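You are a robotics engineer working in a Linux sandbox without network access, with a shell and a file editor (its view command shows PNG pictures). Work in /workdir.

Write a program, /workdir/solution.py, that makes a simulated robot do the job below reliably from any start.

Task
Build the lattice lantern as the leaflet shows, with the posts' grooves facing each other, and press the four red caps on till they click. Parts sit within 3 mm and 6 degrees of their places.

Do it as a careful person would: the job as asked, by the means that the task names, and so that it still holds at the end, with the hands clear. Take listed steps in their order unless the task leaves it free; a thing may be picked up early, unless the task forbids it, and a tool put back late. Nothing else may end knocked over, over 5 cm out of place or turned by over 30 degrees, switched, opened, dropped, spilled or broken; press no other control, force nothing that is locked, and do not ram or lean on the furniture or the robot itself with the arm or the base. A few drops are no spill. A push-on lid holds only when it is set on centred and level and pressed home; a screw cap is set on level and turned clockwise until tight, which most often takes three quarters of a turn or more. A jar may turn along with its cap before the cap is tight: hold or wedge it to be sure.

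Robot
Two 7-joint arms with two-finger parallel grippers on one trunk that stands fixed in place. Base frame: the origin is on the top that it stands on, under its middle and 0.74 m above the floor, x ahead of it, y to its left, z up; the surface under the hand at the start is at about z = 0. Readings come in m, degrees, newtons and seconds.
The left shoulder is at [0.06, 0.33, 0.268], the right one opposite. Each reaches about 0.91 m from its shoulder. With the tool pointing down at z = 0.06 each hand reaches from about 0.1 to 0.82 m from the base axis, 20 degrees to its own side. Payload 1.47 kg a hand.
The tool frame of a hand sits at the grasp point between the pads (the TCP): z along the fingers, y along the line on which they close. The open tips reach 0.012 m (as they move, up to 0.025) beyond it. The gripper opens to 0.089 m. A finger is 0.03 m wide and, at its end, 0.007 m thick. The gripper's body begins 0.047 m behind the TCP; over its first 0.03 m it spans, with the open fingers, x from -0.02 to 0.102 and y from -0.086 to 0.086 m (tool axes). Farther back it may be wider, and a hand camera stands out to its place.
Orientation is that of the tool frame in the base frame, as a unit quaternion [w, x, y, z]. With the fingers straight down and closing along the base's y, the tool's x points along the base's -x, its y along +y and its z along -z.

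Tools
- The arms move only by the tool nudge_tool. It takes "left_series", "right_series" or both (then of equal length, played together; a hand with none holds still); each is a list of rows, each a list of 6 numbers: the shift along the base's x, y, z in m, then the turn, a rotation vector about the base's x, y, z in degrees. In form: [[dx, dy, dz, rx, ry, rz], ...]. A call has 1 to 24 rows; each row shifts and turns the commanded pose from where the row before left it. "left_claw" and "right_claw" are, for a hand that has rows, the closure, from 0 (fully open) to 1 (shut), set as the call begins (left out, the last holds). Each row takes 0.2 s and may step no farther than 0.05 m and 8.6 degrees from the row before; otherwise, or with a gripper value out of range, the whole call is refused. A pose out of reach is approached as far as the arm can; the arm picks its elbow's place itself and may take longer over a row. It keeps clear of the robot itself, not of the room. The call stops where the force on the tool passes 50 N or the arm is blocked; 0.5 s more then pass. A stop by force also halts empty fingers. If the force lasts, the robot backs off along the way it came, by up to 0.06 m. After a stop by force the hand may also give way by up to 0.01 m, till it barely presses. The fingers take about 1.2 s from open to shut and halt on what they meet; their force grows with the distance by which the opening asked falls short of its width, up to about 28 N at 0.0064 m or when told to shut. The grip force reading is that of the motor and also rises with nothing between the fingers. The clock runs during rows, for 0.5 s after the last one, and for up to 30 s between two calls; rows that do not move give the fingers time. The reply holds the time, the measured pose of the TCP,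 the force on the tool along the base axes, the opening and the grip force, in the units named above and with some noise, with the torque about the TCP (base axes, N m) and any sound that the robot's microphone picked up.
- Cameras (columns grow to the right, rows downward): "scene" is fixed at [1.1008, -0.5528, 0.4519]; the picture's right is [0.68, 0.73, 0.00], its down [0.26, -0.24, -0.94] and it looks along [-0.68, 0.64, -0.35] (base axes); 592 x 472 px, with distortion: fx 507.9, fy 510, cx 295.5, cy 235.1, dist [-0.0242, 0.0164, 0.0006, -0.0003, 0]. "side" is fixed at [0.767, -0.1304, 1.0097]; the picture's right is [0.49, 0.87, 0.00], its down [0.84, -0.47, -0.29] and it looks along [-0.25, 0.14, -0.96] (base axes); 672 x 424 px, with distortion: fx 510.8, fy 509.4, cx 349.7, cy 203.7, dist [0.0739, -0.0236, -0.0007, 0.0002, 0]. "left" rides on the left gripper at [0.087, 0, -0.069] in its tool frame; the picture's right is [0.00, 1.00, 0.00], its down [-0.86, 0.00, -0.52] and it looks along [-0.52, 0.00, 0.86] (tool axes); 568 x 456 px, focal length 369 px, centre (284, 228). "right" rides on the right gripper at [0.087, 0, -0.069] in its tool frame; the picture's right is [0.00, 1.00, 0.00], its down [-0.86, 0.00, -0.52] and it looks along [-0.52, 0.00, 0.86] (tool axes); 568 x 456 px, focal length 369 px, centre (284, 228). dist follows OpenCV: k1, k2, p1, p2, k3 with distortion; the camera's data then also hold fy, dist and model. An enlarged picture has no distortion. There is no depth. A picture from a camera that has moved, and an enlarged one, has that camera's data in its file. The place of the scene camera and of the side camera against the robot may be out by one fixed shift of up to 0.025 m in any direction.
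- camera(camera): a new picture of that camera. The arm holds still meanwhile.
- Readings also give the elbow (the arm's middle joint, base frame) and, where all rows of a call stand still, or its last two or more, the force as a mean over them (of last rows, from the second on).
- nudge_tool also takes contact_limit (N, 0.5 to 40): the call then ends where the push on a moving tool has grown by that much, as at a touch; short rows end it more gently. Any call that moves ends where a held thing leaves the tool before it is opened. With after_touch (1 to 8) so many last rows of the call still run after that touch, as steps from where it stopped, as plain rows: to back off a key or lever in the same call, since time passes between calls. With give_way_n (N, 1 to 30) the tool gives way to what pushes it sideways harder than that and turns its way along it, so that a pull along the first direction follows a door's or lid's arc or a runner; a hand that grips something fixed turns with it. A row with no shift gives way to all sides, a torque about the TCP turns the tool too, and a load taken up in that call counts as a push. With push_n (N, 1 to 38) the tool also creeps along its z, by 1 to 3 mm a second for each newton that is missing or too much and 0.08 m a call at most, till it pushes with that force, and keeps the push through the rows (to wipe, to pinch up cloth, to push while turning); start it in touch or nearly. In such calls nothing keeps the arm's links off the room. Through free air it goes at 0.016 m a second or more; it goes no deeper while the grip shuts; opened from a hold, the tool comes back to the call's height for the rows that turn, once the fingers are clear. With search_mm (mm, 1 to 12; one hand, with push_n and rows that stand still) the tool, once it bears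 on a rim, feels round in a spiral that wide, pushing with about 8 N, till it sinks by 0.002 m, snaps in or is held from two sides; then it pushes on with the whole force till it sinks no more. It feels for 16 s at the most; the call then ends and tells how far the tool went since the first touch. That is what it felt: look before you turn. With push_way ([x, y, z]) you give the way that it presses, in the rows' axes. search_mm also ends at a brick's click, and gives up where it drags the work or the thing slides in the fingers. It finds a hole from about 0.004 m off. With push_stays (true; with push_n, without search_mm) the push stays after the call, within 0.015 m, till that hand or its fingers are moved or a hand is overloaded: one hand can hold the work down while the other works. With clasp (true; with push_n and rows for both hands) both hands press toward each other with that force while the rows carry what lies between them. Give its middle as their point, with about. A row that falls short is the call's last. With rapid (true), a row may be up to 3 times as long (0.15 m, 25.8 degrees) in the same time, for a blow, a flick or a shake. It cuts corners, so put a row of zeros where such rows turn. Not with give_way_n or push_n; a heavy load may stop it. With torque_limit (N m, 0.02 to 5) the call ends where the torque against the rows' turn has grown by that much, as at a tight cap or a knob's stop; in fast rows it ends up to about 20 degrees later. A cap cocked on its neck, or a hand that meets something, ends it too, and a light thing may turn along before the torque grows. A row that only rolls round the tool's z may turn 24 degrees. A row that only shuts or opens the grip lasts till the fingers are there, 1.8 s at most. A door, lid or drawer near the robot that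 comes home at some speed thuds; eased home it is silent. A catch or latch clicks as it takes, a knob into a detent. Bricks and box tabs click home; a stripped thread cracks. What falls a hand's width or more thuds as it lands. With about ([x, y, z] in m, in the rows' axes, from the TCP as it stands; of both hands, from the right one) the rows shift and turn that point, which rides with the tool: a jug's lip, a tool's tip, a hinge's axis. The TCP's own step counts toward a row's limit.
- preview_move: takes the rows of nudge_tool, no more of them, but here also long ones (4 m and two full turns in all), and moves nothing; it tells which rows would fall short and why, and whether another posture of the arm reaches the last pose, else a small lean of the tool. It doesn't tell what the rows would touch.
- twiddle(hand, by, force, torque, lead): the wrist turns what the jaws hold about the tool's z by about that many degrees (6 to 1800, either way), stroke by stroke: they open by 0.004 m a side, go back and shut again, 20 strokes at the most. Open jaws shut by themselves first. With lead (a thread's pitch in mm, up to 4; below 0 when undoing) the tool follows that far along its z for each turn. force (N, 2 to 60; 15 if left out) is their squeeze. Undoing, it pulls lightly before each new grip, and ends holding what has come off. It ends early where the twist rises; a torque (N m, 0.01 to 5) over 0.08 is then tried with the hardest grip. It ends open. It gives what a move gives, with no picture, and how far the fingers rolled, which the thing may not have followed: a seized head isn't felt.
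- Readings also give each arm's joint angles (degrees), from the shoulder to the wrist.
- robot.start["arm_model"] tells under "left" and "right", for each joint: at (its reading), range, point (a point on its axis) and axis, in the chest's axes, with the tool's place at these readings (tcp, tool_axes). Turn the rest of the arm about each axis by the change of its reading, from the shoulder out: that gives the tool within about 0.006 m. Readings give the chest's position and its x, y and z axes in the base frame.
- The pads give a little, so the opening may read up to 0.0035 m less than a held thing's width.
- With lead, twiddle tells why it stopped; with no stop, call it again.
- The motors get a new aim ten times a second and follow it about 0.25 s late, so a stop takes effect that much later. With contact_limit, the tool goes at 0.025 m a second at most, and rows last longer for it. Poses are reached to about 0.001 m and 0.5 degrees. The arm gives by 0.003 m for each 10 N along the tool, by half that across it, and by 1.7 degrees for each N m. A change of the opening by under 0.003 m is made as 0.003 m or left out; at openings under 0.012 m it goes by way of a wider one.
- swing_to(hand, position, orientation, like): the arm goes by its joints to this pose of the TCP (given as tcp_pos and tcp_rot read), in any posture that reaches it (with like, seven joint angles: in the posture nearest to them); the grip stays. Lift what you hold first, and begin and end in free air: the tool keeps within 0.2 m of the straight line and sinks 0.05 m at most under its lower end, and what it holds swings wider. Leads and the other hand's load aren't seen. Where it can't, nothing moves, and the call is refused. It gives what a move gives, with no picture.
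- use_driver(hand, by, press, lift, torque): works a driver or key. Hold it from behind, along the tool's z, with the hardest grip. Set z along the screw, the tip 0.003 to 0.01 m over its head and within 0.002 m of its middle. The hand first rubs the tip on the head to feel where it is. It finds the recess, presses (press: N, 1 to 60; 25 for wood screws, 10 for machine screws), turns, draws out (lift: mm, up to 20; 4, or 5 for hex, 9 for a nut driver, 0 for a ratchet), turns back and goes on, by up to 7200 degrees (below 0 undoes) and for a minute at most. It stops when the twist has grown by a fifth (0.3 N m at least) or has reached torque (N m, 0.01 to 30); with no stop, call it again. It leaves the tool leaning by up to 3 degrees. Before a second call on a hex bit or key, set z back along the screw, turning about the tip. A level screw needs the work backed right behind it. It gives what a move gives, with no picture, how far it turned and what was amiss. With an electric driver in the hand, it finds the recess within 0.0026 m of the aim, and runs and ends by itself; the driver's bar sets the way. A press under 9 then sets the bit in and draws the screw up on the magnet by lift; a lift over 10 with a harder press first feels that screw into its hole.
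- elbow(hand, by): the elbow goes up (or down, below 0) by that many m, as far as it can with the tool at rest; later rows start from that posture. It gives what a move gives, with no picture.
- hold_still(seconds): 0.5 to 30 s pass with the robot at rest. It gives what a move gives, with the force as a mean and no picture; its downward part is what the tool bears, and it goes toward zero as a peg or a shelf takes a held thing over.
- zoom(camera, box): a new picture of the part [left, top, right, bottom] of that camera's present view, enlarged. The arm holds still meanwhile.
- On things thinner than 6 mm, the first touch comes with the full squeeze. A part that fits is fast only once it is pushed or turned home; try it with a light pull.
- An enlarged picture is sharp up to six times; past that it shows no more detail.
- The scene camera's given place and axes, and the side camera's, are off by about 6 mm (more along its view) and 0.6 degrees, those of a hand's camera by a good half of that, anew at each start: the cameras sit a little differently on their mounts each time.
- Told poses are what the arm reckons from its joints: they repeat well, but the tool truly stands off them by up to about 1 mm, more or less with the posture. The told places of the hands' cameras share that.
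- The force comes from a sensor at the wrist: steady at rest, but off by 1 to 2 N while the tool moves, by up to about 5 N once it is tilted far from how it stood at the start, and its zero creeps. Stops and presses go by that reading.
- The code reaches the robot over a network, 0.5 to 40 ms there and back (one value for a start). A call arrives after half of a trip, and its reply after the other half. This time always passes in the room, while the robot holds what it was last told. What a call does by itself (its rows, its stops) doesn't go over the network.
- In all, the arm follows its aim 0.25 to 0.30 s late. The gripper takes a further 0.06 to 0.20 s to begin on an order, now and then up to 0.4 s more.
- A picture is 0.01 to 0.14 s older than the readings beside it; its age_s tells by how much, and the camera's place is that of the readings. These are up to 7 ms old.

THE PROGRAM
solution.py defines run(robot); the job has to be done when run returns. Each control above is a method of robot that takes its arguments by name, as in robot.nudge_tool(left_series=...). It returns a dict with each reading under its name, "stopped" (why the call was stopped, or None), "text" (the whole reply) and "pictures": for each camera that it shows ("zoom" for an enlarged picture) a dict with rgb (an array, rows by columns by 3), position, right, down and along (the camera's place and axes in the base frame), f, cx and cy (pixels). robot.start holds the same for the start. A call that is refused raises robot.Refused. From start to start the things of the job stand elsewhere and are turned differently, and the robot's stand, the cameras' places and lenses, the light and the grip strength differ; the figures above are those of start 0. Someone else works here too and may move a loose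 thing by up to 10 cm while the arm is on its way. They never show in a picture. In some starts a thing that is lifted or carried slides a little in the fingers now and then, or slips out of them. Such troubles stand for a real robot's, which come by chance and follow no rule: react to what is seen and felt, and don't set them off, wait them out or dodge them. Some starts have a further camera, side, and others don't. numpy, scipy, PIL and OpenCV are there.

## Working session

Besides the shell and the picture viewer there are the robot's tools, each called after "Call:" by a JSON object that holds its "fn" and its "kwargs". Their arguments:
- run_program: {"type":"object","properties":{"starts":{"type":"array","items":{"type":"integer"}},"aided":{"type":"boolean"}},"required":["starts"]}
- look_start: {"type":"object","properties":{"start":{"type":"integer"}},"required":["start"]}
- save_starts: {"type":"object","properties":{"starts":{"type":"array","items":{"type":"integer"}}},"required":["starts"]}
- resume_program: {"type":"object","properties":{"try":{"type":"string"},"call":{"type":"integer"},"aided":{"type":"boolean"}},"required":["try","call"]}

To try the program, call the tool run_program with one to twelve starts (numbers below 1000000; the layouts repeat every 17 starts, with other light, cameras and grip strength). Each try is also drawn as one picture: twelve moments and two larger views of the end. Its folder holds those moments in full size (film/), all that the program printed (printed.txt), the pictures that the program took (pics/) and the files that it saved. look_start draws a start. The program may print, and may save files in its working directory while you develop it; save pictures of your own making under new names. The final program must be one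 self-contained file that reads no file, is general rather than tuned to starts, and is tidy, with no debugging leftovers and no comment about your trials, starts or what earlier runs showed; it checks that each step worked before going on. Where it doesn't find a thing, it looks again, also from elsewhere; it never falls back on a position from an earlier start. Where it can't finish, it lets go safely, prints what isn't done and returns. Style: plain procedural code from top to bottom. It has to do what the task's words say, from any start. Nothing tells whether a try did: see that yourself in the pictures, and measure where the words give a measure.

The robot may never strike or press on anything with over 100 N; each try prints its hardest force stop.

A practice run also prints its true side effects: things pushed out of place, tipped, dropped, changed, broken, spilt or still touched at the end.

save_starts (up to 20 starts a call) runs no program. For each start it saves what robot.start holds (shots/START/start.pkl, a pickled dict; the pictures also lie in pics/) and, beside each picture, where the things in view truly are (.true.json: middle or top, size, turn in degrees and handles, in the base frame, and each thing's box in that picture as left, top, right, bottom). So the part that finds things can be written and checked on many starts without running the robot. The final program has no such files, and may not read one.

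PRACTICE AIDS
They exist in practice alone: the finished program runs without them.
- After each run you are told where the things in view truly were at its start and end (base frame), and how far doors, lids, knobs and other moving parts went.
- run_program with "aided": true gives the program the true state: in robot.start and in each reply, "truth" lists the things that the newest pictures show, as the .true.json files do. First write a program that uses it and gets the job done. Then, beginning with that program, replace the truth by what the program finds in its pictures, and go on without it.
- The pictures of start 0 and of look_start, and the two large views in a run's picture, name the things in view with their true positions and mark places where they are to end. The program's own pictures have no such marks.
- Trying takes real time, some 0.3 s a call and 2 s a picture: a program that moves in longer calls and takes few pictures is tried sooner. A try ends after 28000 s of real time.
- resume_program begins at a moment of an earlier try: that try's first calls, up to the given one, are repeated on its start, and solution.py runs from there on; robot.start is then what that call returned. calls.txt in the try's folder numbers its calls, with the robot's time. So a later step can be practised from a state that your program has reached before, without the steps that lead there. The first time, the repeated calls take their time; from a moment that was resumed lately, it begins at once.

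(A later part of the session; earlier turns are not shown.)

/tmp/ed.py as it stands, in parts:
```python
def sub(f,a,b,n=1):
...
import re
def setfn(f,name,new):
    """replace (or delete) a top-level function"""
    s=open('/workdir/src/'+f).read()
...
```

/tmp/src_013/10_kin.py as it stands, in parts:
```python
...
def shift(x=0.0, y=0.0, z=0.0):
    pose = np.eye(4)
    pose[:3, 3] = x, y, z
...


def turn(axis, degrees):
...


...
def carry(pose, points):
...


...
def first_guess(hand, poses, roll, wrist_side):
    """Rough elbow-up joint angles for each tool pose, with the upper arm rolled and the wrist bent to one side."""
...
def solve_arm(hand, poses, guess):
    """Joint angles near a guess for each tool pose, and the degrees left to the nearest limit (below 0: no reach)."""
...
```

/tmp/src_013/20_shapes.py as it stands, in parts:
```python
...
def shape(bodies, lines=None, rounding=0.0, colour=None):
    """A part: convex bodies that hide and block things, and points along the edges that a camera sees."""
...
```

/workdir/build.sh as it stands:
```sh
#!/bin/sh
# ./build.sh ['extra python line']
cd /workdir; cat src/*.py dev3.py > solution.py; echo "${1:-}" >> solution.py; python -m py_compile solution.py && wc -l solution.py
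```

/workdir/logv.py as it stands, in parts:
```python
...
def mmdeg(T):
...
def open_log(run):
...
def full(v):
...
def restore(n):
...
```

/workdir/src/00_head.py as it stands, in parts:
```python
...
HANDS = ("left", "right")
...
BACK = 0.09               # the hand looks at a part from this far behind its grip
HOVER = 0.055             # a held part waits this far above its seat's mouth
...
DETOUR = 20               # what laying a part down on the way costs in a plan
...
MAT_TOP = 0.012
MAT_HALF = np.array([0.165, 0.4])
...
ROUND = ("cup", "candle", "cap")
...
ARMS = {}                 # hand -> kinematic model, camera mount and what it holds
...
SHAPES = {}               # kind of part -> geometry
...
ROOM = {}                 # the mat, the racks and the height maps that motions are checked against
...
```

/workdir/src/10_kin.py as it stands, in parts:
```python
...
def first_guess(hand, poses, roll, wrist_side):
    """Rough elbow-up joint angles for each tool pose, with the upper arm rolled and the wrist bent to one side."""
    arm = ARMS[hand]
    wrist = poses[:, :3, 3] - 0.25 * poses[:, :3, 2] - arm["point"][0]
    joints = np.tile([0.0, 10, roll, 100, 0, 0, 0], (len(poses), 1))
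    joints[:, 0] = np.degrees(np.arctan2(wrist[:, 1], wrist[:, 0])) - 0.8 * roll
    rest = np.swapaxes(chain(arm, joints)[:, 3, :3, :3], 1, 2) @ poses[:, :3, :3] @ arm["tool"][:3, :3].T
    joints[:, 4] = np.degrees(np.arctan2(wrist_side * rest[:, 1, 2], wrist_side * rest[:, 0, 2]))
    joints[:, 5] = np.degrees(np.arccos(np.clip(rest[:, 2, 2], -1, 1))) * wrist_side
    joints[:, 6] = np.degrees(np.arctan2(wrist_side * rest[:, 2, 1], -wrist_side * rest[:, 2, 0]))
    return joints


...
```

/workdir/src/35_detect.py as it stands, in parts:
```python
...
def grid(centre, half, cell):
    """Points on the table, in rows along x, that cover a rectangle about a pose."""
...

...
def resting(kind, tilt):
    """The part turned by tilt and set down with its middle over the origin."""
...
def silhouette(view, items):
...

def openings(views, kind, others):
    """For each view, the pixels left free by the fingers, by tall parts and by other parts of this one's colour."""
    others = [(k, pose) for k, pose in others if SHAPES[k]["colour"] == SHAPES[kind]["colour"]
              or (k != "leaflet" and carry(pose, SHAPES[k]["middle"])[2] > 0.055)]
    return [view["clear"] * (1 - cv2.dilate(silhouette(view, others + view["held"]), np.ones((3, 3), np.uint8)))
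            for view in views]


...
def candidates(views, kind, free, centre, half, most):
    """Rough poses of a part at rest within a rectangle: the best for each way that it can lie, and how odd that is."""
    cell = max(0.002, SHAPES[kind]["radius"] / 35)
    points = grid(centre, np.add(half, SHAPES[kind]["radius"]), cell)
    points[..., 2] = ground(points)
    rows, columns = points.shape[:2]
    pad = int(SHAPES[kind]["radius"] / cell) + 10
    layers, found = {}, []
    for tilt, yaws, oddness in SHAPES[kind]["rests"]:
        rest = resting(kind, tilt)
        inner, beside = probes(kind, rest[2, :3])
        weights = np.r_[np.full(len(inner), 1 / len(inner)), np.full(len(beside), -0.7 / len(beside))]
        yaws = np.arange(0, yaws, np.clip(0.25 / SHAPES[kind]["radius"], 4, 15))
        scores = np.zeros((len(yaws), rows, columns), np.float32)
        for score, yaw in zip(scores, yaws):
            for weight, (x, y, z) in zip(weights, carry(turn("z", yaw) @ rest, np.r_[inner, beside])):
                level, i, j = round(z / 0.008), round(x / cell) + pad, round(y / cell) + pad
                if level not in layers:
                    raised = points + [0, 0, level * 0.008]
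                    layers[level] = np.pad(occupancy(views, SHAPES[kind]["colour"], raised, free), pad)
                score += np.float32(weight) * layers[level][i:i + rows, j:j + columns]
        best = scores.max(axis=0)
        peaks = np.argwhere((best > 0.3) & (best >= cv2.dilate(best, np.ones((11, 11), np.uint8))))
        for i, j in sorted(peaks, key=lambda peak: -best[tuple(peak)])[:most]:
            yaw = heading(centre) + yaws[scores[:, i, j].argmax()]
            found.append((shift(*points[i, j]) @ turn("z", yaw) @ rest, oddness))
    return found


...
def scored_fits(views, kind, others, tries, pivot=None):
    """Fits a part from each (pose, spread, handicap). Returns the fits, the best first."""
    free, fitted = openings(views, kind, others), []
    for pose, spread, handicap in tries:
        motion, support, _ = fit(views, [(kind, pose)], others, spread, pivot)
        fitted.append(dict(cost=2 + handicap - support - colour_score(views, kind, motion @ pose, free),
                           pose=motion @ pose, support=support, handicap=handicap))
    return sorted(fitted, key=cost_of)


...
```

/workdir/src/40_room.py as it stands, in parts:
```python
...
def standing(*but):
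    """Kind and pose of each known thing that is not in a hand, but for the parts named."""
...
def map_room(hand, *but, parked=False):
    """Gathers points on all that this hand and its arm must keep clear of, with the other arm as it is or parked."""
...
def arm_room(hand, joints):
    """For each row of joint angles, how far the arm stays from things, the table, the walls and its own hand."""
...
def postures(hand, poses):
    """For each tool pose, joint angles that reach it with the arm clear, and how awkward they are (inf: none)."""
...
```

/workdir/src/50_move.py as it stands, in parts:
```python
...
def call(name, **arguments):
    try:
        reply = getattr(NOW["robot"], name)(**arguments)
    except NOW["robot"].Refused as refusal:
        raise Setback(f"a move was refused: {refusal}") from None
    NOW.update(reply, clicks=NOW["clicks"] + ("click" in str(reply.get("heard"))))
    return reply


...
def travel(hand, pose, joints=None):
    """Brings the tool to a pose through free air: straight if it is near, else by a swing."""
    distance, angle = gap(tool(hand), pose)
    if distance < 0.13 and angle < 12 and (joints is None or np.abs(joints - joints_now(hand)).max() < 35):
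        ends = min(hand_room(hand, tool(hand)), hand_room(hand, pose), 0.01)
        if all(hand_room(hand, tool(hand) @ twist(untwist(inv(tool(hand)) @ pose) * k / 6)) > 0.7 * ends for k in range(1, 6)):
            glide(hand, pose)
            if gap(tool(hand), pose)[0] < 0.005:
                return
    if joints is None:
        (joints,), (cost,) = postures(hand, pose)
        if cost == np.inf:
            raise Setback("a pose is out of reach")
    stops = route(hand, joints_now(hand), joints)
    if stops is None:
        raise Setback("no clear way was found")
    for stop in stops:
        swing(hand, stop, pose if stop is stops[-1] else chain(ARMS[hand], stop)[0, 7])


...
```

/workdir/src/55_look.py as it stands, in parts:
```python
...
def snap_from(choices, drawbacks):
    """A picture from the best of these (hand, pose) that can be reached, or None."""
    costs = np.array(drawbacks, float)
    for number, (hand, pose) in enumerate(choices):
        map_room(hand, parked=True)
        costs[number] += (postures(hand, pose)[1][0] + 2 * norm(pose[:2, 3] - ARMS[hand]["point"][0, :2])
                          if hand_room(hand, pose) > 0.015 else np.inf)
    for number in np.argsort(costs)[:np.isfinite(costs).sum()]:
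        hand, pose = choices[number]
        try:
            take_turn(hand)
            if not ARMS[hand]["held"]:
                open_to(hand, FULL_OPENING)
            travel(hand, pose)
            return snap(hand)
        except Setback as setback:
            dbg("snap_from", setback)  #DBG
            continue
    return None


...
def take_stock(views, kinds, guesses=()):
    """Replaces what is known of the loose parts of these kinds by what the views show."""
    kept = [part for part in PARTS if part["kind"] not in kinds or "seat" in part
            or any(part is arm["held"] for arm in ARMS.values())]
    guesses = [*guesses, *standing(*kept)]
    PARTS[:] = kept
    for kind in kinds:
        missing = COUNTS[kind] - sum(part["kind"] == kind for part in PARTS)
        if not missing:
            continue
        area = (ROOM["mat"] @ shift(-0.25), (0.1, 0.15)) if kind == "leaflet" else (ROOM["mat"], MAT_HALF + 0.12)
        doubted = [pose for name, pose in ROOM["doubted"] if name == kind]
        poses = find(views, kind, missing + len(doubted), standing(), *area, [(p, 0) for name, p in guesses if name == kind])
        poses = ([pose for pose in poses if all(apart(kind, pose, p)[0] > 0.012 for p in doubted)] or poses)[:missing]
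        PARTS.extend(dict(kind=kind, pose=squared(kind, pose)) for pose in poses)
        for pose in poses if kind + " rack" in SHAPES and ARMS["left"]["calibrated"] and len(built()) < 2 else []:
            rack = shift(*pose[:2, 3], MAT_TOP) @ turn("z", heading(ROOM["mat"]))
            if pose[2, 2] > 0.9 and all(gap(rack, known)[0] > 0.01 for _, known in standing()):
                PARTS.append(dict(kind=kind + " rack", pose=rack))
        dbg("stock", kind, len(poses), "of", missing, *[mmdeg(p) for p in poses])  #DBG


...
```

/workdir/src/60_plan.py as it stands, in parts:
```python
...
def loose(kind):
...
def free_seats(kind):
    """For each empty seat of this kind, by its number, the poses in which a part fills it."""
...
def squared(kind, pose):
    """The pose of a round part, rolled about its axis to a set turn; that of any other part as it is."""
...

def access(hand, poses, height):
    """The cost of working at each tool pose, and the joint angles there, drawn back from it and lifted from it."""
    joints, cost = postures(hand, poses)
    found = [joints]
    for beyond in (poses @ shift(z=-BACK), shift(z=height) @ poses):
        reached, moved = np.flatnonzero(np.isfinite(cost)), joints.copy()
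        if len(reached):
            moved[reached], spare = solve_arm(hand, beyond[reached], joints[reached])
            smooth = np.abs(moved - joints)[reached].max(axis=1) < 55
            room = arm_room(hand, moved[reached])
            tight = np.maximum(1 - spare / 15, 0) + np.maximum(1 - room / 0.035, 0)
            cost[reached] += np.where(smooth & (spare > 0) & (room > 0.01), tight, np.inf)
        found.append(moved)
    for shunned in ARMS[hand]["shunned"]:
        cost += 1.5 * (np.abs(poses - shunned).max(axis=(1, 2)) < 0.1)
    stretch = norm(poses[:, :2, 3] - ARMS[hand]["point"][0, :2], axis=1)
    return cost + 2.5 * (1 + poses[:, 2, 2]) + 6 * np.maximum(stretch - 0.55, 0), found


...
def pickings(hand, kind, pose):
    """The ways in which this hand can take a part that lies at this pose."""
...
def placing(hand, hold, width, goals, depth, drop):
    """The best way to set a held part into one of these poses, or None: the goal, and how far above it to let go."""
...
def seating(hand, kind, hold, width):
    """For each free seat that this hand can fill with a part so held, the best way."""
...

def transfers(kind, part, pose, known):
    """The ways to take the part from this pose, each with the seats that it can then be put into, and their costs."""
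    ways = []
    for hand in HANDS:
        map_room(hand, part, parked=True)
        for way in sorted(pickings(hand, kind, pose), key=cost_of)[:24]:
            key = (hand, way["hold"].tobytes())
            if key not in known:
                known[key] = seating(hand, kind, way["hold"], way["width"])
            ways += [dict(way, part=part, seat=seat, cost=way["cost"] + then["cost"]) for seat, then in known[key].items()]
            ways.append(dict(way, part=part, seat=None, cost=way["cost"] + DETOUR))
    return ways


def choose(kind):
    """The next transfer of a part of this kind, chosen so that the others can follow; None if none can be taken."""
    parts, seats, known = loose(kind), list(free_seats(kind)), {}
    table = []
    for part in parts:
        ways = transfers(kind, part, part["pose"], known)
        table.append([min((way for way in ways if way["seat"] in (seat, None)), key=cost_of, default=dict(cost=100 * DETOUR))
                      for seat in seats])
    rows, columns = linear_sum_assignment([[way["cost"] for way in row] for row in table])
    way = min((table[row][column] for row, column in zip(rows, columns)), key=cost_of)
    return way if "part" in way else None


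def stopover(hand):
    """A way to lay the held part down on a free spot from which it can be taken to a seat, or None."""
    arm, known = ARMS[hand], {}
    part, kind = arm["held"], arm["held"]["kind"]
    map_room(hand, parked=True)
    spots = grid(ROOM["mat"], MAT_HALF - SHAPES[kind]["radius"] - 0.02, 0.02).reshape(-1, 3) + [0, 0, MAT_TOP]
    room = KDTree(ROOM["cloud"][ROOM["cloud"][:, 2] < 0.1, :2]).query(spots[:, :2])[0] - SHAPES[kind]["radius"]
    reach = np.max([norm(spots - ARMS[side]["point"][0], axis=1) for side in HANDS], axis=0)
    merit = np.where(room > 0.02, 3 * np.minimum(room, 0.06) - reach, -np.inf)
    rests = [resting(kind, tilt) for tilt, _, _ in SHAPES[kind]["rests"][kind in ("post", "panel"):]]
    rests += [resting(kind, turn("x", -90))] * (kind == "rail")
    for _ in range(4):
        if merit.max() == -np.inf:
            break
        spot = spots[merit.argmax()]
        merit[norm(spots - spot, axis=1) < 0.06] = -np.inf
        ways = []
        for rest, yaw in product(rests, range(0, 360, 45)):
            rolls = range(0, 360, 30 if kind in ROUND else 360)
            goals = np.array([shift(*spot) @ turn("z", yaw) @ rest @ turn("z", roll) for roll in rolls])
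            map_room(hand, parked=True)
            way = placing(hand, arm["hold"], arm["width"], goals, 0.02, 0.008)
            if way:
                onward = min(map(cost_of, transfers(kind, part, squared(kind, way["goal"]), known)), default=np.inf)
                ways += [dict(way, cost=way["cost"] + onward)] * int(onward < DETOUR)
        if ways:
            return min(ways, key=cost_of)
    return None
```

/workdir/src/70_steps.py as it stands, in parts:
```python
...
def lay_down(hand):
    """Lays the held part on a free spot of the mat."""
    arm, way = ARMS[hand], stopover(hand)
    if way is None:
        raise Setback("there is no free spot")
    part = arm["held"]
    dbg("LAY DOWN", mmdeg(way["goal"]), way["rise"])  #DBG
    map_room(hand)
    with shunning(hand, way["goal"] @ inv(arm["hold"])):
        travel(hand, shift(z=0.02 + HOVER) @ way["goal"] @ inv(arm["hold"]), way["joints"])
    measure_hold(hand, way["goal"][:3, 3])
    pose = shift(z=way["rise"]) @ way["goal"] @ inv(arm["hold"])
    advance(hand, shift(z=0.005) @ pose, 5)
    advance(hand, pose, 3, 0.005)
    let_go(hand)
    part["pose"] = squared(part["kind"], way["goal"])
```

```bash
cd /workdir && cat > /tmp/t3.py <<'EOF'
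exec(open('/workdir/logv.py').read())
open_log('018'); restore(1120)
np.set_printoptions(precision=1,linewidth=250)
p=loose('cap')[0]
h='left'; map_room(h,p,parked=True)
print([(k,mmdeg(P)) for k,P in standing() if k=='leaflet'])
for seat,goals in free_seats('cap').items():
    hold=inv(shift(z=0.008)@turn('y',180+90)@shift(z=-0.017)); poses=goals@inv(hold)
    j,c=postures(h,poses)
    for q,J,C in zip(poses,j,c):
        if np.isfinite(C):
            s='%d az %4d q %s room %.0f'%(seat,round(np.degrees(np.arctan2(q[1,2],q[0,2]))),J.round(),arm_room(h,J)[0]*1e3)
            for b in (q@shift(z=-BACK),shift(z=0.066)@q):
                m,sp=solve_arm(h,b,J); s+=' | q %s sp %.0f room %.0f'%(m[0].round(),sp[0],arm_room(h,m)[0]*1e3)
            print(s)
EOF
python /tmp/t3.py
```

```text
[('leaflet', '(261.3 22.1 3.6|-0.00 -0.75 -1.40)')]
2 az    0 q [ -57.   10.    0.  152.  122.   80. -164.] room 16 | q [ -74.    5.    0.  159.  105.   86. -164.] sp 1 room -46 | q [ -55.   -4.    0.  153.  121.   73. -154.] sp 7 room 170
2 az   15 q [ -62.   17.    0.  141.  102.   85. -158.] room 14 | q [ -78.   16.    0.  142.   87.   91. -158.] sp 9 room -48 | q [ -62.    5.    0.  143.  101.   83. -148.] sp 17 room 38
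2 az   30 q [ -64.   25.    0.  127.   86.   92. -152.] room 17 | q [ -77.   27.    0.  124.   75.   98. -152.] sp 15 room -46 | q [ -64.   15.    0.  129.   86.   93. -144.] sp 23 room 170
2 az   60 q [ -62.   44.    0.   95.   65.  110. -143.] room 28 | q [ -70.   53.    0.   78.   61.  119. -139.] sp 28 room 7 | q [ -62.   37.    0.   96.   67.  113. -137.] sp 30 room 170
2 az -105 q [-25.  36.  30. 115. -86. 112. 150.] room 15 | q [-13.  41.  30. 107. -79. 119. 151.] sp 16 room 4 | q [-25.  26.  30. 117. -84. 111. 143.] sp 24 room 25
2 az  -90 q [  1.  23.   0. 130. -89.  90. 154.] room 14 | q [ 14.  25.   0. 128. -78.  96. 153.] sp 14 room 6 | q [  1.  13.   0. 132. -89.  90. 145.] sp 22 room 14
2 az  -75 q [  -2.   15.    0.  143. -106.   84.  159.] room 16 | q [ 14.  13.   0. 146. -91.  90. 160.] sp 7 room 6 | q [  -2.    3.    0.  145. -105.   81.  149.] sp 15 room 17
2 az  -60 q [  -8.    8.    0.  154. -127.   79.  166.] room 22 | q [  10.    2.    0.  162. -110.   85.  165.] sp -2 room 8 | q [ -10.   -6.    0.  155. -126.   71.  155.] sp 5 room 23
3 az -135 q [-31.  40.  30. 108. -65. 125. 158.] room 15 | q [-20.  50.  30.  90. -63. 133. 156.] sp 11 room -2 | q [-30.  31.  30. 109. -65. 126. 150.] sp 17 room 24
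3 az -120 q [ -2.  27.   0. 124. -65. 103. 154.] room 14 | q [  8.  34.   0. 112. -57. 110. 152.] sp 15 room 9 | q [ -1.  18.   0. 125. -66. 107. 146.] sp 21 room 16
3 az -105 q [  1.  19.   0. 138. -76.  96. 157.] room 14 | q [ 14.  23.   0. 131. -64. 102. 156.] sp 11 room 6 | q [  1.   7.   0. 140. -76.  99. 148.] sp 19 room 14
3 az  -90 q [  1.  10.   0. 151. -89.  90. 161.] room 14 | q [ 19.  12.   0. 148. -73.  96. 161.] sp 6 room 4 | q [  1.  -4.   0. 153. -89.  91. 150.] sp 7 room 14
3 az   75 q [ -68.   47.    0.   89.   47.  124. -149.] room 22 | q [ -73.   62.    0.   61.   48.  136. -141.] sp 26 room -11 | q [ -68.   39.    0.   90.   50.  128. -144.] sp 23 room 26
```

```bash
cd /workdir && python - <<'EOF'
exec(open('/tmp/ed.py').read())
setfn('40_room.py','postures','''
def postures(hand, *poses):
    """Finds postures with the arm clear for each of the first poses, and from there for the further ones beside it.

    Returns how awkward each of them is (inf: none was found), and the joint angles for each list of poses.
    """
    arm, poses = ARMS[hand], np.reshape(poses, (len(poses), -1, 4, 4))
    best, cost = np.zeros(poses.shape[:2] + (7,)), np.full(poses.shape[1], np.inf)
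    near = (norm(poses[..., :3, 3] - 0.25 * poses[..., :3, 2] - arm["point"][0], axis=2) < 0.76).all(axis=0)
    for roll, wrist_side in ((0, 1), (30, 1), (0, -1), (-30, 1), (60, 1), (30, -1), (-30, -1)):
        found, awkward = best.copy(), np.where(near & (cost > 0.5), abs(roll) / 200 + 0.3 * (wrist_side < 0), np.inf)
        for number, goals in enumerate(poses):
            live = np.flatnonzero(awkward < cost)
            if len(live):
                start = found[0, live] if number else first_guess(hand, goals[live], roll * arm["side"], wrist_side)
                joints, spare = solve_arm(hand, goals[live], start)
                room = np.where((spare > 0) & (np.abs(joints - start).max(axis=1) < 55), arm_room(hand, joints), 0)
                tight = np.maximum(1 - spare / 20, 0) + np.maximum(1 - room / 0.03, 0) + (joints[:, 4] / 240) ** 2
                found[number, live] = joints
                awkward[live] += np.where(room > 0.01, 0.7 * tight, np.inf)
        better = awkward < cost
        best[:, better], cost[better] = found[:, better], awkward[better]
    return cost, best
''')
sub('10_kin.py','''    joints[:, 6] = np.degrees(np.arctan2(wrist_side * rest[:, 2, 1], -wrist_side * rest[:, 2, 0]))
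    return joints
''','''    joints[:, 6] = np.degrees(np.arctan2(wrist_side * rest[:, 2, 1], -wrist_side * rest[:, 2, 0]))
    return (solve_arm(hand, poses, joints)[0] + 180) % 360 - 180
''')
sub('10_kin.py','"""Rough elbow-up joint angles for','"""Elbow-up joint angles for')
sub('50_move.py','''        (joints,), (cost,) = postures(hand, pose)
''','''        (cost,), ((joints,),) = postures(hand, pose)
''')
sub('50_move.py','''("click" in str(reply.get("heard"))))''','''any(word in str(reply.get("heard")) for word in ("click", "snap")))''')
sub('55_look.py','postures(hand, pose)[1][0]','postures(hand, pose)[0][0]')
setfn('60_plan.py','access','''
def access(hand, poses, height):
    """The cost of working at each tool pose, and the joint angles there, drawn back from it and lifted from it."""
    cost, joints = postures(hand, poses, poses @ shift(z=-BACK), shift(z=height) @ poses)
    for shunned in ARMS[hand]["shunned"]:
        cost += 1.5 * (np.abs(poses - shunned).max(axis=(1, 2)) < 0.1)
    stretch = norm(poses[:, :2, 3] - ARMS[hand]["point"][0, :2], axis=1)
    return cost + 2.5 * (1 + poses[:, 2, 2]) + 6 * np.maximum(stretch - 0.55, 0), joints
''')
sub('60_plan.py','''    for part in parts:
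        ways = transfers(kind, part, part["pose"], known)
''','''    for part in parts:
        part["pose"] = squared(kind, part["pose"])
        ways = transfers(kind, part, part["pose"], known)
''')
sub('55_look.py','pose=squared(kind, pose)) for pose in poses)','pose=pose) for pose in poses)')
sub('70_steps.py','part["pose"] = squared(part["kind"], way["goal"])','part["pose"] = way["goal"]')
setfn('35_detect.py','openings','''
def openings(views, kind, others, height=0.0):
    """For each view, the pixels left free by the fingers, by other parts of this one's colour and by higher ones."""
    others = [(k, pose) for k, pose in others if SHAPES[k]["colour"] == SHAPES[kind]["colour"]
              or (k != "leaflet" and carry(pose, SHAPES[k]["middle"])[2] > max(0.055, height + 0.02))]
    return [view["clear"] * (1 - cv2.dilate(silhouette(view, others + view["held"]), np.ones((3, 3), np.uint8)))
            for view in views]
''')
sub('35_detect.py','''    free, fitted = openings(views, kind, others), []
    for pose, spread''','''    heights = [carry(pose, SHAPES[kind]["middle"])[2] for pose, _, _ in tries]
    free, fitted = openings(views, kind, others, min(heights, default=0)), []
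    for pose, spread''')
sub('35_detect.py','''            found.append((shift(*points[i, j]) @ turn("z", yaw) @ rest, oddness))
''','''            both_ways = abs(rest[2, 2]) < 0.1 and kind in ROUND + ("post",)
            found += [(shift(*points[i, j]) @ turn("z", yaw + half) @ rest, oddness) for half in (0, 180)[:1 + both_ways]]
''')
sub('35_detect.py','for half in (0, 180)[:1 + both_ways]]','for flip in (0, 180)[:1 + both_ways]]')
sub('35_detect.py','turn("z", yaw + half)','turn("z", yaw + flip)')
EOF
cat > /tmp/t3.py <<'EOF'
exec(open('/workdir/logv.py').read())
open_log('018'); restore(1120)
def pitch(T): return round(np.degrees(np.arccos(np.clip(-T[2,2],-1,1))))
for p in loose('cap'):
    p['pose']=squared('cap',p['pose'])
    print('cap',carry(p['pose'],SHAPES['cap']['middle']),p['pose'][:3,2])
    for h in HANDS:
        map_room(h,p,parked=True); t=time.time(); W=sorted(pickings(h,'cap',p['pose']),key=cost_of); print(h,len(W),time.time()-t)
        for i,w in enumerate(W):
            t=time.time(); s=seating(h,'cap',w['hold'],w['width']); g=p['pose']@w['grab']
            if i<6 or s: print('  ',i,'cost %.1f'%w['cost'],'pitch',pitch(g),'open',round(w['opening']*1e3),'at',inv(w['hold'])[:3,3]*1e3,'tool z in cap',inv(w['hold'])[:3,2],'x',inv(w['hold'])[2,0].round(2),{k:(round(v['cost'],1),v['rise']) for k,v in s.items()},round(time.time()-t,1))
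EOF
python /tmp/t3.py
```

```text
cap [0.61 0.25 0.02] [ 0.98  0.18 -0.08]
left 18 0.17828989028930664
   0 cost 0.5 pitch 4 open 44 at [17.  0. -2.] tool z in cap [-1.  0. -0.] x 1.0 {} 0.2
   1 cost 0.6 pitch 11 open 44 at [19.01  0.   13.26] tool z in cap [-0.97  0.    0.26] x 0.97 {} 0.0
   2 cost 0.6 pitch 4 open 44 at [17.  0.  8.] tool z in cap [-1.  0. -0.] x 1.0 {} 0.2
   3 cost 0.9 pitch 4 open 44 at [17.  0. 18.] tool z in cap [-1.  0. -0.] x 1.0 {2: (np.float64(4.0), np.float64(0.002)), 3: (np.float64(4.3), np.float64(0.002))} 0.2
   4 cost 1.1 pitch 4 open 44 at [20.  0. -2.] tool z in cap [-1.  0. -0.] x 1.0 {} 0.2
   5 cost 1.2 pitch 11 open 44 at [21.91  0.   12.48] tool z in cap [-0.97  0.    0.26] x 0.97 {} 0.0
   9 cost 1.5 pitch 4 open 44 at [20.  0. 18.] tool z in cap [-1.  0. -0.] x 1.0 {2: (np.float64(4.1), np.float64(0.002)), 3: (np.float64(4.3), np.float64(0.002))} 0.2
right 0 0.18672823905944824
cap [0.6  0.2  0.02] [ 0.56  0.83 -0.08]
left 27 0.16862249374389648
   0 cost 0.4 pitch 11 open 44 at [19.01  0.   13.26] tool z in cap [-0.97  0.    0.26] x 0.97 {} 0.0
   1 cost 0.4 pitch 11 open 44 at [19.01 -0.   13.26] tool z in cap [-0.97  0.    0.26] x -0.97 {} 0.0
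   2 cost 0.4 pitch 4 open 44 at [17.  0. -2.] tool z in cap [-1.  0. -0.] x 1.0 {} 0.2
   3 cost 0.4 pitch 4 open 44 at [17. -0. -2.] tool z in cap [-1.  0.  0.] x -1.0 {} 0.2
   4 cost 0.5 pitch 4 open 44 at [17.  0.  8.] tool z in cap [-1.  0. -0.] x 1.0 {} 0.2
   5 cost 0.5 pitch 4 open 44 at [17. -0.  8.] tool z in cap [-1.  0.  0.] x -1.0 {} 0.2
   6 cost 0.6 pitch 4 open 44 at [17.  0. 18.] tool z in cap [-1.  0. -0.] x 1.0 {2: (np.float64(4.0), np.float64(0.002)), 3: (np.float64(4.3), np.float64(0.002))} 0.2
   7 cost 0.6 pitch 4 open 44 at [17. -0. 18.] tool z in cap [-1.  0.  0.] x -1.0 {2: (np.float64(5.1), np.float64(0.002)), 3: (np.float64(5.0), np.float64(0.002))} 0.3
   17 cost 1.1 pitch 4 open 44 at [20.  0. 18.] tool z in cap [-1.  0. -0.] x 1.0 {2: (np.float64(4.1), np.float64(0.002)), 3: (np.float64(4.3), np.float64(0.002))} 0.2
   18 cost 1.1 pitch 4 open 44 at [20. -0. 18.] tool z in cap [-1.  0.  0.] x -1.0 {2: (np.float64(5.2), np.float64(0.002)), 3: (np.float64(5.0), np.float64(0.002))} 0.3
right 7 0.12919211387634277
   0 cost 2.2 pitch 11 open 44 at [16.73  0.   -6.84] tool z in cap [-0.97  0.    0.26] x 0.97 {} 0.0
   1 cost 2.3 pitch 11 open 44 at [19.01  0.   13.26] tool z in cap [-0.97  0.    0.26] x 0.97 {} 0.0
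   2 cost 2.4 pitch 11 open 44 at [19.32  0.    2.82] tool z in cap [-0.97  0.    0.26] x 0.97 {} 0.0
   3 cost 2.4 pitch 26 open 44 at [19.72  0.    8.16] tool z in cap [-0.87  0.    0.5 ] x 0.87 {} 0.0
   4 cost 2.9 pitch 11 open 44 at [21.91  0.   12.48] tool z in cap [-0.97  0.    0.26] x 0.97 {} 0.0
   5 cost 3.0 pitch 26 open 44 at [22.32  0.    6.66] tool z in cap [-0.87  0.    0.5 ] x 0.87 {} 0.0
```

```bash
cd /workdir && python - <<'EOF'
exec(open('/tmp/ed.py').read())
setfn('60_plan.py','transfers','''
def transfers(kind, part, pose, known):
    """The best way to take the part from this pose for each free seat, and for laying it down (seat None)."""
    seats = free_seats(kind)
    best = {seat: dict(cost=100 * DETOUR) for seat in [*seats, None]}
    for hand in HANDS:
        map_room(hand, part, parked=True)
        for way in sorted(pickings(hand, kind, pose), key=cost_of)[:40]:
            if way["cost"] > max(best[seat]["cost"] for seat in seats):
                break
            key = (hand, way["hold"].tobytes())
            if key not in known:
                known[key] = seating(hand, kind, way["hold"], way["width"])
            for seat, then in [*known[key].items(), (None, dict(cost=DETOUR))]:
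                best[seat] = min(best[seat], dict(way, part=part, seat=seat, cost=way["cost"] + then["cost"]), key=cost_of)
    return best
''')
setfn('60_plan.py','choose','''
def choose(kind):
    """The next transfer of a part of this kind, chosen so that the others can follow; None if none can be taken."""
    table, known = [], {}
    for part in loose(kind):
        part["pose"] = squared(kind, part["pose"])
        ways = transfers(kind, part, part["pose"], known)
        table.append([min(ways[seat], ways[None], key=cost_of) for seat in free_seats(kind)])
    rows, columns = linear_sum_assignment([[way["cost"] for way in row] for row in table])
    way = min((table[row][column] for row, column in zip(rows, columns)), key=cost_of)
    return way if "part" in way else None


def free_spots(kind):
    """Clear places on the mat, well apart from each other; first those that are roomy and that both hands reach."""
    radius, found = SHAPES[kind]["radius"], []
    spots = grid(ROOM["mat"], MAT_HALF - radius - 0.02, 0.02).reshape(-1, 3) + [0, 0, MAT_TOP]
    room = KDTree(ROOM["cloud"][ROOM["cloud"][:, 2] < 0.1, :2]).query(spots[:, :2])[0] - radius
    reach = np.max([norm(spots - ARMS[hand]["point"][0], axis=1) for hand in HANDS], axis=0)
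    for number in np.argsort(reach - 3 * np.minimum(room, 0.08)):
        if room[number] > 0.015 and all(norm(spots[number] - spot) > 0.08 for spot in found):
            found.append(spots[number])
    return found[:8]
''')
setfn('60_plan.py','stopover','''
def stopover(hand):
    """A way to lay the held part down so that it can be taken to a seat, else back where it was taken; or None."""
    arm, known = ARMS[hand], {}
    part, kind = arm["held"], arm["held"]["kind"]
    rolls = np.array([turn("z", roll) for roll in range(0, 360, 30 if kind in ROUND else 90 if kind == "post" else 360)])
    rests = [resting(kind, tilt) for tilt, _, _ in SHAPES[kind]["rests"][kind in ("post", "panel"):]]
    rests += [resting(kind, turn("x", -90))] * (kind == "rail")
    map_room(hand, parked=True)
    way = placing(hand, arm["hold"], arm["width"], part["pose"] @ rolls, 0.025, 0.004)
    ways = [dict(way, cost=way["cost"] + DETOUR)] if way else []
    for spot in free_spots(kind):
        for rest, yaw in product(rests, range(0, 360, 45)):
            map_room(hand, parked=True)
            way = placing(hand, arm["hold"], arm["width"], shift(*spot) @ turn("z", yaw) @ rest @ rolls, 0.025, 0.008)
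            if way:
                onward = transfers(kind, part, squared(kind, way["goal"]), known)
                ways.append(dict(way, cost=way["cost"] + min(map(cost_of, onward.values()))))
        if any(way["cost"] < 6 for way in ways):
            break
    return min(ways, key=cost_of, default=None)
''')
sub('70_steps.py','shift(z=0.02 + HOVER) @ way["goal"]','shift(z=0.025 + HOVER) @ way["goal"]')
EOF
./build.sh 'MAXSET=6; RESUME=[("018_start3",1120)]'
```

```text
1899 solution.py
```

Call:
{"fn": "resume_program", "kwargs": {"try": "018_start3", "call": 1120, "aided": true}}

```text
start 3: the program ran to its end; ended at 1751 s after 191 calls; force stops 0; side effects: none; picture: runs/019_start3/film.png
truly, at the start (base frame, m): oak lantern base middle [0.425, 0.02, 0.029], turned 90.0 degrees; red candle cup middle [0.626, -0.08, 0.024], turned 0.0 degrees; battery candle middle [0.625, -0.252, 0.037], turned 106.0 degrees; grooved walnut post middle [0.546, -0.305, 0.096], turned 90.0 degrees; lattice panel middle [0.492, 0.325, 0.064], turned 90.0 degrees; maple rail middle [0.307, 0.068, 0.022], turned -73.0 degrees; grooved walnut post middle [0.492, -0.305, 0.096], turned 90.0 degrees; lattice panel middle [0.444, 0.325, 0.064], turned 90.0 degrees; maple rail middle [0.264, 0.318, 0.01], turned 132.0 degrees; grooved walnut post middle [0.438, -0.305, 0.096], turned 90.0 degrees; lattice panel middle [0.396, 0.325, 0.064], turned 90.0 degrees; maple rail middle [0.457, 0.419, 0.022], turned -4.0 degrees; grooved walnut post middle [0.384, -0.305, 0.096], turned 90.0 degrees; lattice panel middle [0.348, 0.325, 0.064], turned 90.0 degrees; maple rail middle [0.464, 0.2, 0.022], turned -173.0 degrees; oak top frame middle [0.41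, -0.163, 0.017], turned 90.0 degrees
truly, at the end (base frame, m): oak lantern base middle [0.426, 0.02, 0.029], turned 90.0 degrees; grooved walnut post middle [0.372, 0.074, 0.098], turned -90.0 degrees; lattice panel middle [0.426, 0.074, 0.086], turned 0.0 degrees; grooved walnut post middle [0.373, -0.034, 0.098], turned 0.0 degrees; lattice panel middle [0.372, 0.02, 0.086], turned -90.0 degrees; maple rail middle [0.48, 0.02, 0.145], turned -90.0 degrees; grooved walnut post middle [0.48, 0.074, 0.098], turned -180.0 degrees; lattice panel middle [0.427, -0.034, 0.086], turned 0.0 degrees; grooved walnut post middle [0.481, -0.034, 0.098], turned 90.0 degrees; lattice panel middle [0.48, 0.02, 0.086], turned -90.0 degrees; maple rail middle [0.427, -0.034, 0.145], turned -180.0 degrees; oak top frame middle [0.427, 0.02, 0.161], turned -180.0 degrees; walnut lantern roof middle [0.427, 0.02, 0.181], turned 1.0 degrees; red acorn cap middle [0.481, -0.034, 0.18], turned -24.0 degrees; red acorn cap middle [0.372, 0.074, 0.18], turned 94.0 degrees; red acorn cap middle [0.373, -0.034, 0.18], turned -40.0 degrees
real 344 cpu 18 calls 1311 sim 1750.6
```

```bash
cd /workdir; cut -c1-250 runs/019_start3/dbg.txt | grep -v -E "  host|  scene|lantern \("
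```

```text
[0 0s] resume ('018_start3', 1120) 0.0
[1121 1502s] -- checkpoint
[1121 1502s] FETCH cap left seat 3 cost 4.8072 hold (-18.0 0.0 17.0|0.00 90.00 0.00) open 0.0444
[1128 1513s]    scores cap [(1.9, 0), (1.88, 0), (1.23, 0.1), (1.19, 0), (1.15, 0.2)]
[1128 1513s] measured cap (596.3 184.3 24.0|-97.62 -51.91 -90.38) -> (596.6 184.7 24.5|-96.58 -54.26 -92.01) 
[1133 1518s] last look 1.6406 0.9451
[1136 1522s] gripped 0.0198 off [-0.3  0.   0.2  0.4  0.  -0.1] [-0.5, 0.1, -0.1]
[1137 1524s] -- checkpoint
[1138 1525s] DELIVER cap seat 3 rise 0.002 q [-28.   7.  30. 140. -78. 102. 147.]
[1149 1543s] seat cap sights [2.2 2.  3. ] moved [ 0.5  0.7 -0.2] 0.2053 base  vs truth [0.1, -0.5, 1.4] yaw -0.0
[1153 1549s] hold cap ('(-0.3 -0.3 0.9|0.04 -0.24 -0.02)', 1.66, 0.88) ('(-0.3 -0.3 0.9|0.03 -0.23 -0.09)', 1.54, 0.88) (-0.0 -0.0 0.0|-0.00 -0.00 -0.10) 0.88 
[1159 1559s] feel (0, 0) off [ 0.3  0.  -0.4 -0.2 -0.1 -0.3] sunk 5.746 force [-0.1 -0.1  0.1] [-4.  0.  2.]
[1161 1561s] push 5 short 0.0649 force [-0.1 -0.3  0.1]
[1172 1571s] seated cap [0.1 1.  0.3] 0.5888 [(1.63, 0.77, 0), (1.58, 0.76, 0.05), (1.45, 0.79, 0.2)] 
[1179 1590s] SOUND heard snap
[1181 1593s] pressed cap right by 1.0448 proud -0.7558 [-5.2 -2.6 41.3] 1
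[1190 1601s] seated cap [ 0.   1.1 -0.6] 0.5603 [(1.76, 0.87, 0), (1.71, 0.87, 0.05), (1.56, 0.87, 0.2)] 
[1190 1601s] -- checkpoint
[1190 1601s] FETCH cap left seat 2 cost 4.9133 hold (-18.0 0.0 17.0|0.00 90.00 0.00) open 0.0444
[1198 1610s]    scores cap [(1.77, 0), (1.75, 0), (1.25, 0), (1.23, 0.1), (1.11, 0.1)]
[1198 1610s] measured cap (595.8 250.9 23.7|-126.66 -11.50 -117.21) -> (596.4 250.9 24.1|-5.77 94.61 10.37) 
[1203 1615s] last look 2.3076 0.9438
[1206 1620s] gripped 0.0198 off [-0.4 -0.1 -0.  -0.3  0.   0.1] [-0.2, 0.1, -0.1]
[1207 1622s] -- checkpoint
[1208 1623s] DELIVER cap seat 2 rise 0.002 q [-55.  21.  60. 133. -99. 106. 143.]
[1219 1636s] seat cap sights [2.6 1.4 3.2] moved [ 0.3  0.6 -0.1] -0.6148 base  vs truth [-0.1, 0.3, 2.7] yaw 0.3
[1223 1639s] hold cap ('(0.6 -0.2 -0.3|0.02 0.37 0.28)', 1.64, 0.82) ('(0.6 -0.2 -0.3|-0.03 0.40 0.31)', 1.52, 0.82) (0.0 -0.0 -0.0|-0.01 0.02 0.01) 0.8163 
[1229 1649s] feel (0, 0) off [-0.1  0.3 -0.2 -0.4 -0.2 -0.5] sunk 5.8103 force [ 0.   0.  -0.5] [-8.  0. -2.]
[1231 1651s] push 5 short -0.0527 force [-0.2  0.  -0.1]
[1242 1660s] seated cap [ 0.  -0.1  0.2] 0.6929 [(1.61, 0.71, 0), (1.56, 0.7, 0.05), (1.42, 0.71, 0.2)] 
[1249 1680s] SOUND heard snap
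[1251 1683s] pressed cap right by -0.0499 proud 0.2702 [-3.5 -2.3 37.4] 1
[1260 1690s] seated cap [-0.1 -0.2  0.4] 0.6272 [(1.7, 0.81, 0), (1.66, 0.82, 0.05), (1.5, 0.82, 0.2)] 
[1260 1690s] -- checkpoint
[1260 1690s] FETCH roof right seat 0 cost 0.744 hold (0.0 -0.0 52.0|127.28 -127.28 -0.00) open 0.0448
[1267 1699s]    scores roof [(1.91, 0), (1.9, 0), (1.24, 0.2), (0.99, 0.2), (1.17, 0.3)]
[1267 1699s] measured roof (614.5 1.7 12.5|0.49 0.02 5.30) -> (615.2 0.9 12.9|-0.15 0.07 5.32) 
[1272 1704s] last look 0.2377 0.9333
[1275 1709s] gripped 0.0221 off [ 0.4  0.4 -0.2  0.2 -0.1  0.2] [-0.3, 0.5, 0.2]
[1276 1711s] -- checkpoint
[1277 1712s] DELIVER roof seat 0 rise 0.0 q [ 44.   6.   0. 103.   0.  72.  43.]
[1287 1723s] seat roof sights [ 9.7 11.  11.7] moved [ 0.2  0.5 -1.1] -0.0897 base  vs truth [0.4, 0.0, 1.7] yaw 0.6
[1291 1726s] hold roof ('(-0.7 0.1 0.3|0.41 -0.40 -0.12)', 1.82, 0.97) ('(-0.7 0.1 0.3|0.42 -0.40 -0.11)', 1.7, 0.97) (0.0 0.0 -0.0|0.01 -0.00 0.00) 0.9742 
[1297 1736s] feel (0, 0) off [-0.   0.6 -0.8  0.1 -0.1 -0.2] sunk 6.1059 force [ 0.1 -0.2  0.1] [-8. -3. -2.]
[1299 1739s] push 5 short 1.6005 force [ 0.1 -0.3  3.4]
[1310 1748s] seated roof [ 0.9  0.3 -0.9] 0.3016 [(1.88, 0.95, 0), (1.83, 0.94, 0.05), (1.68, 0.94, 0.2)] 
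```

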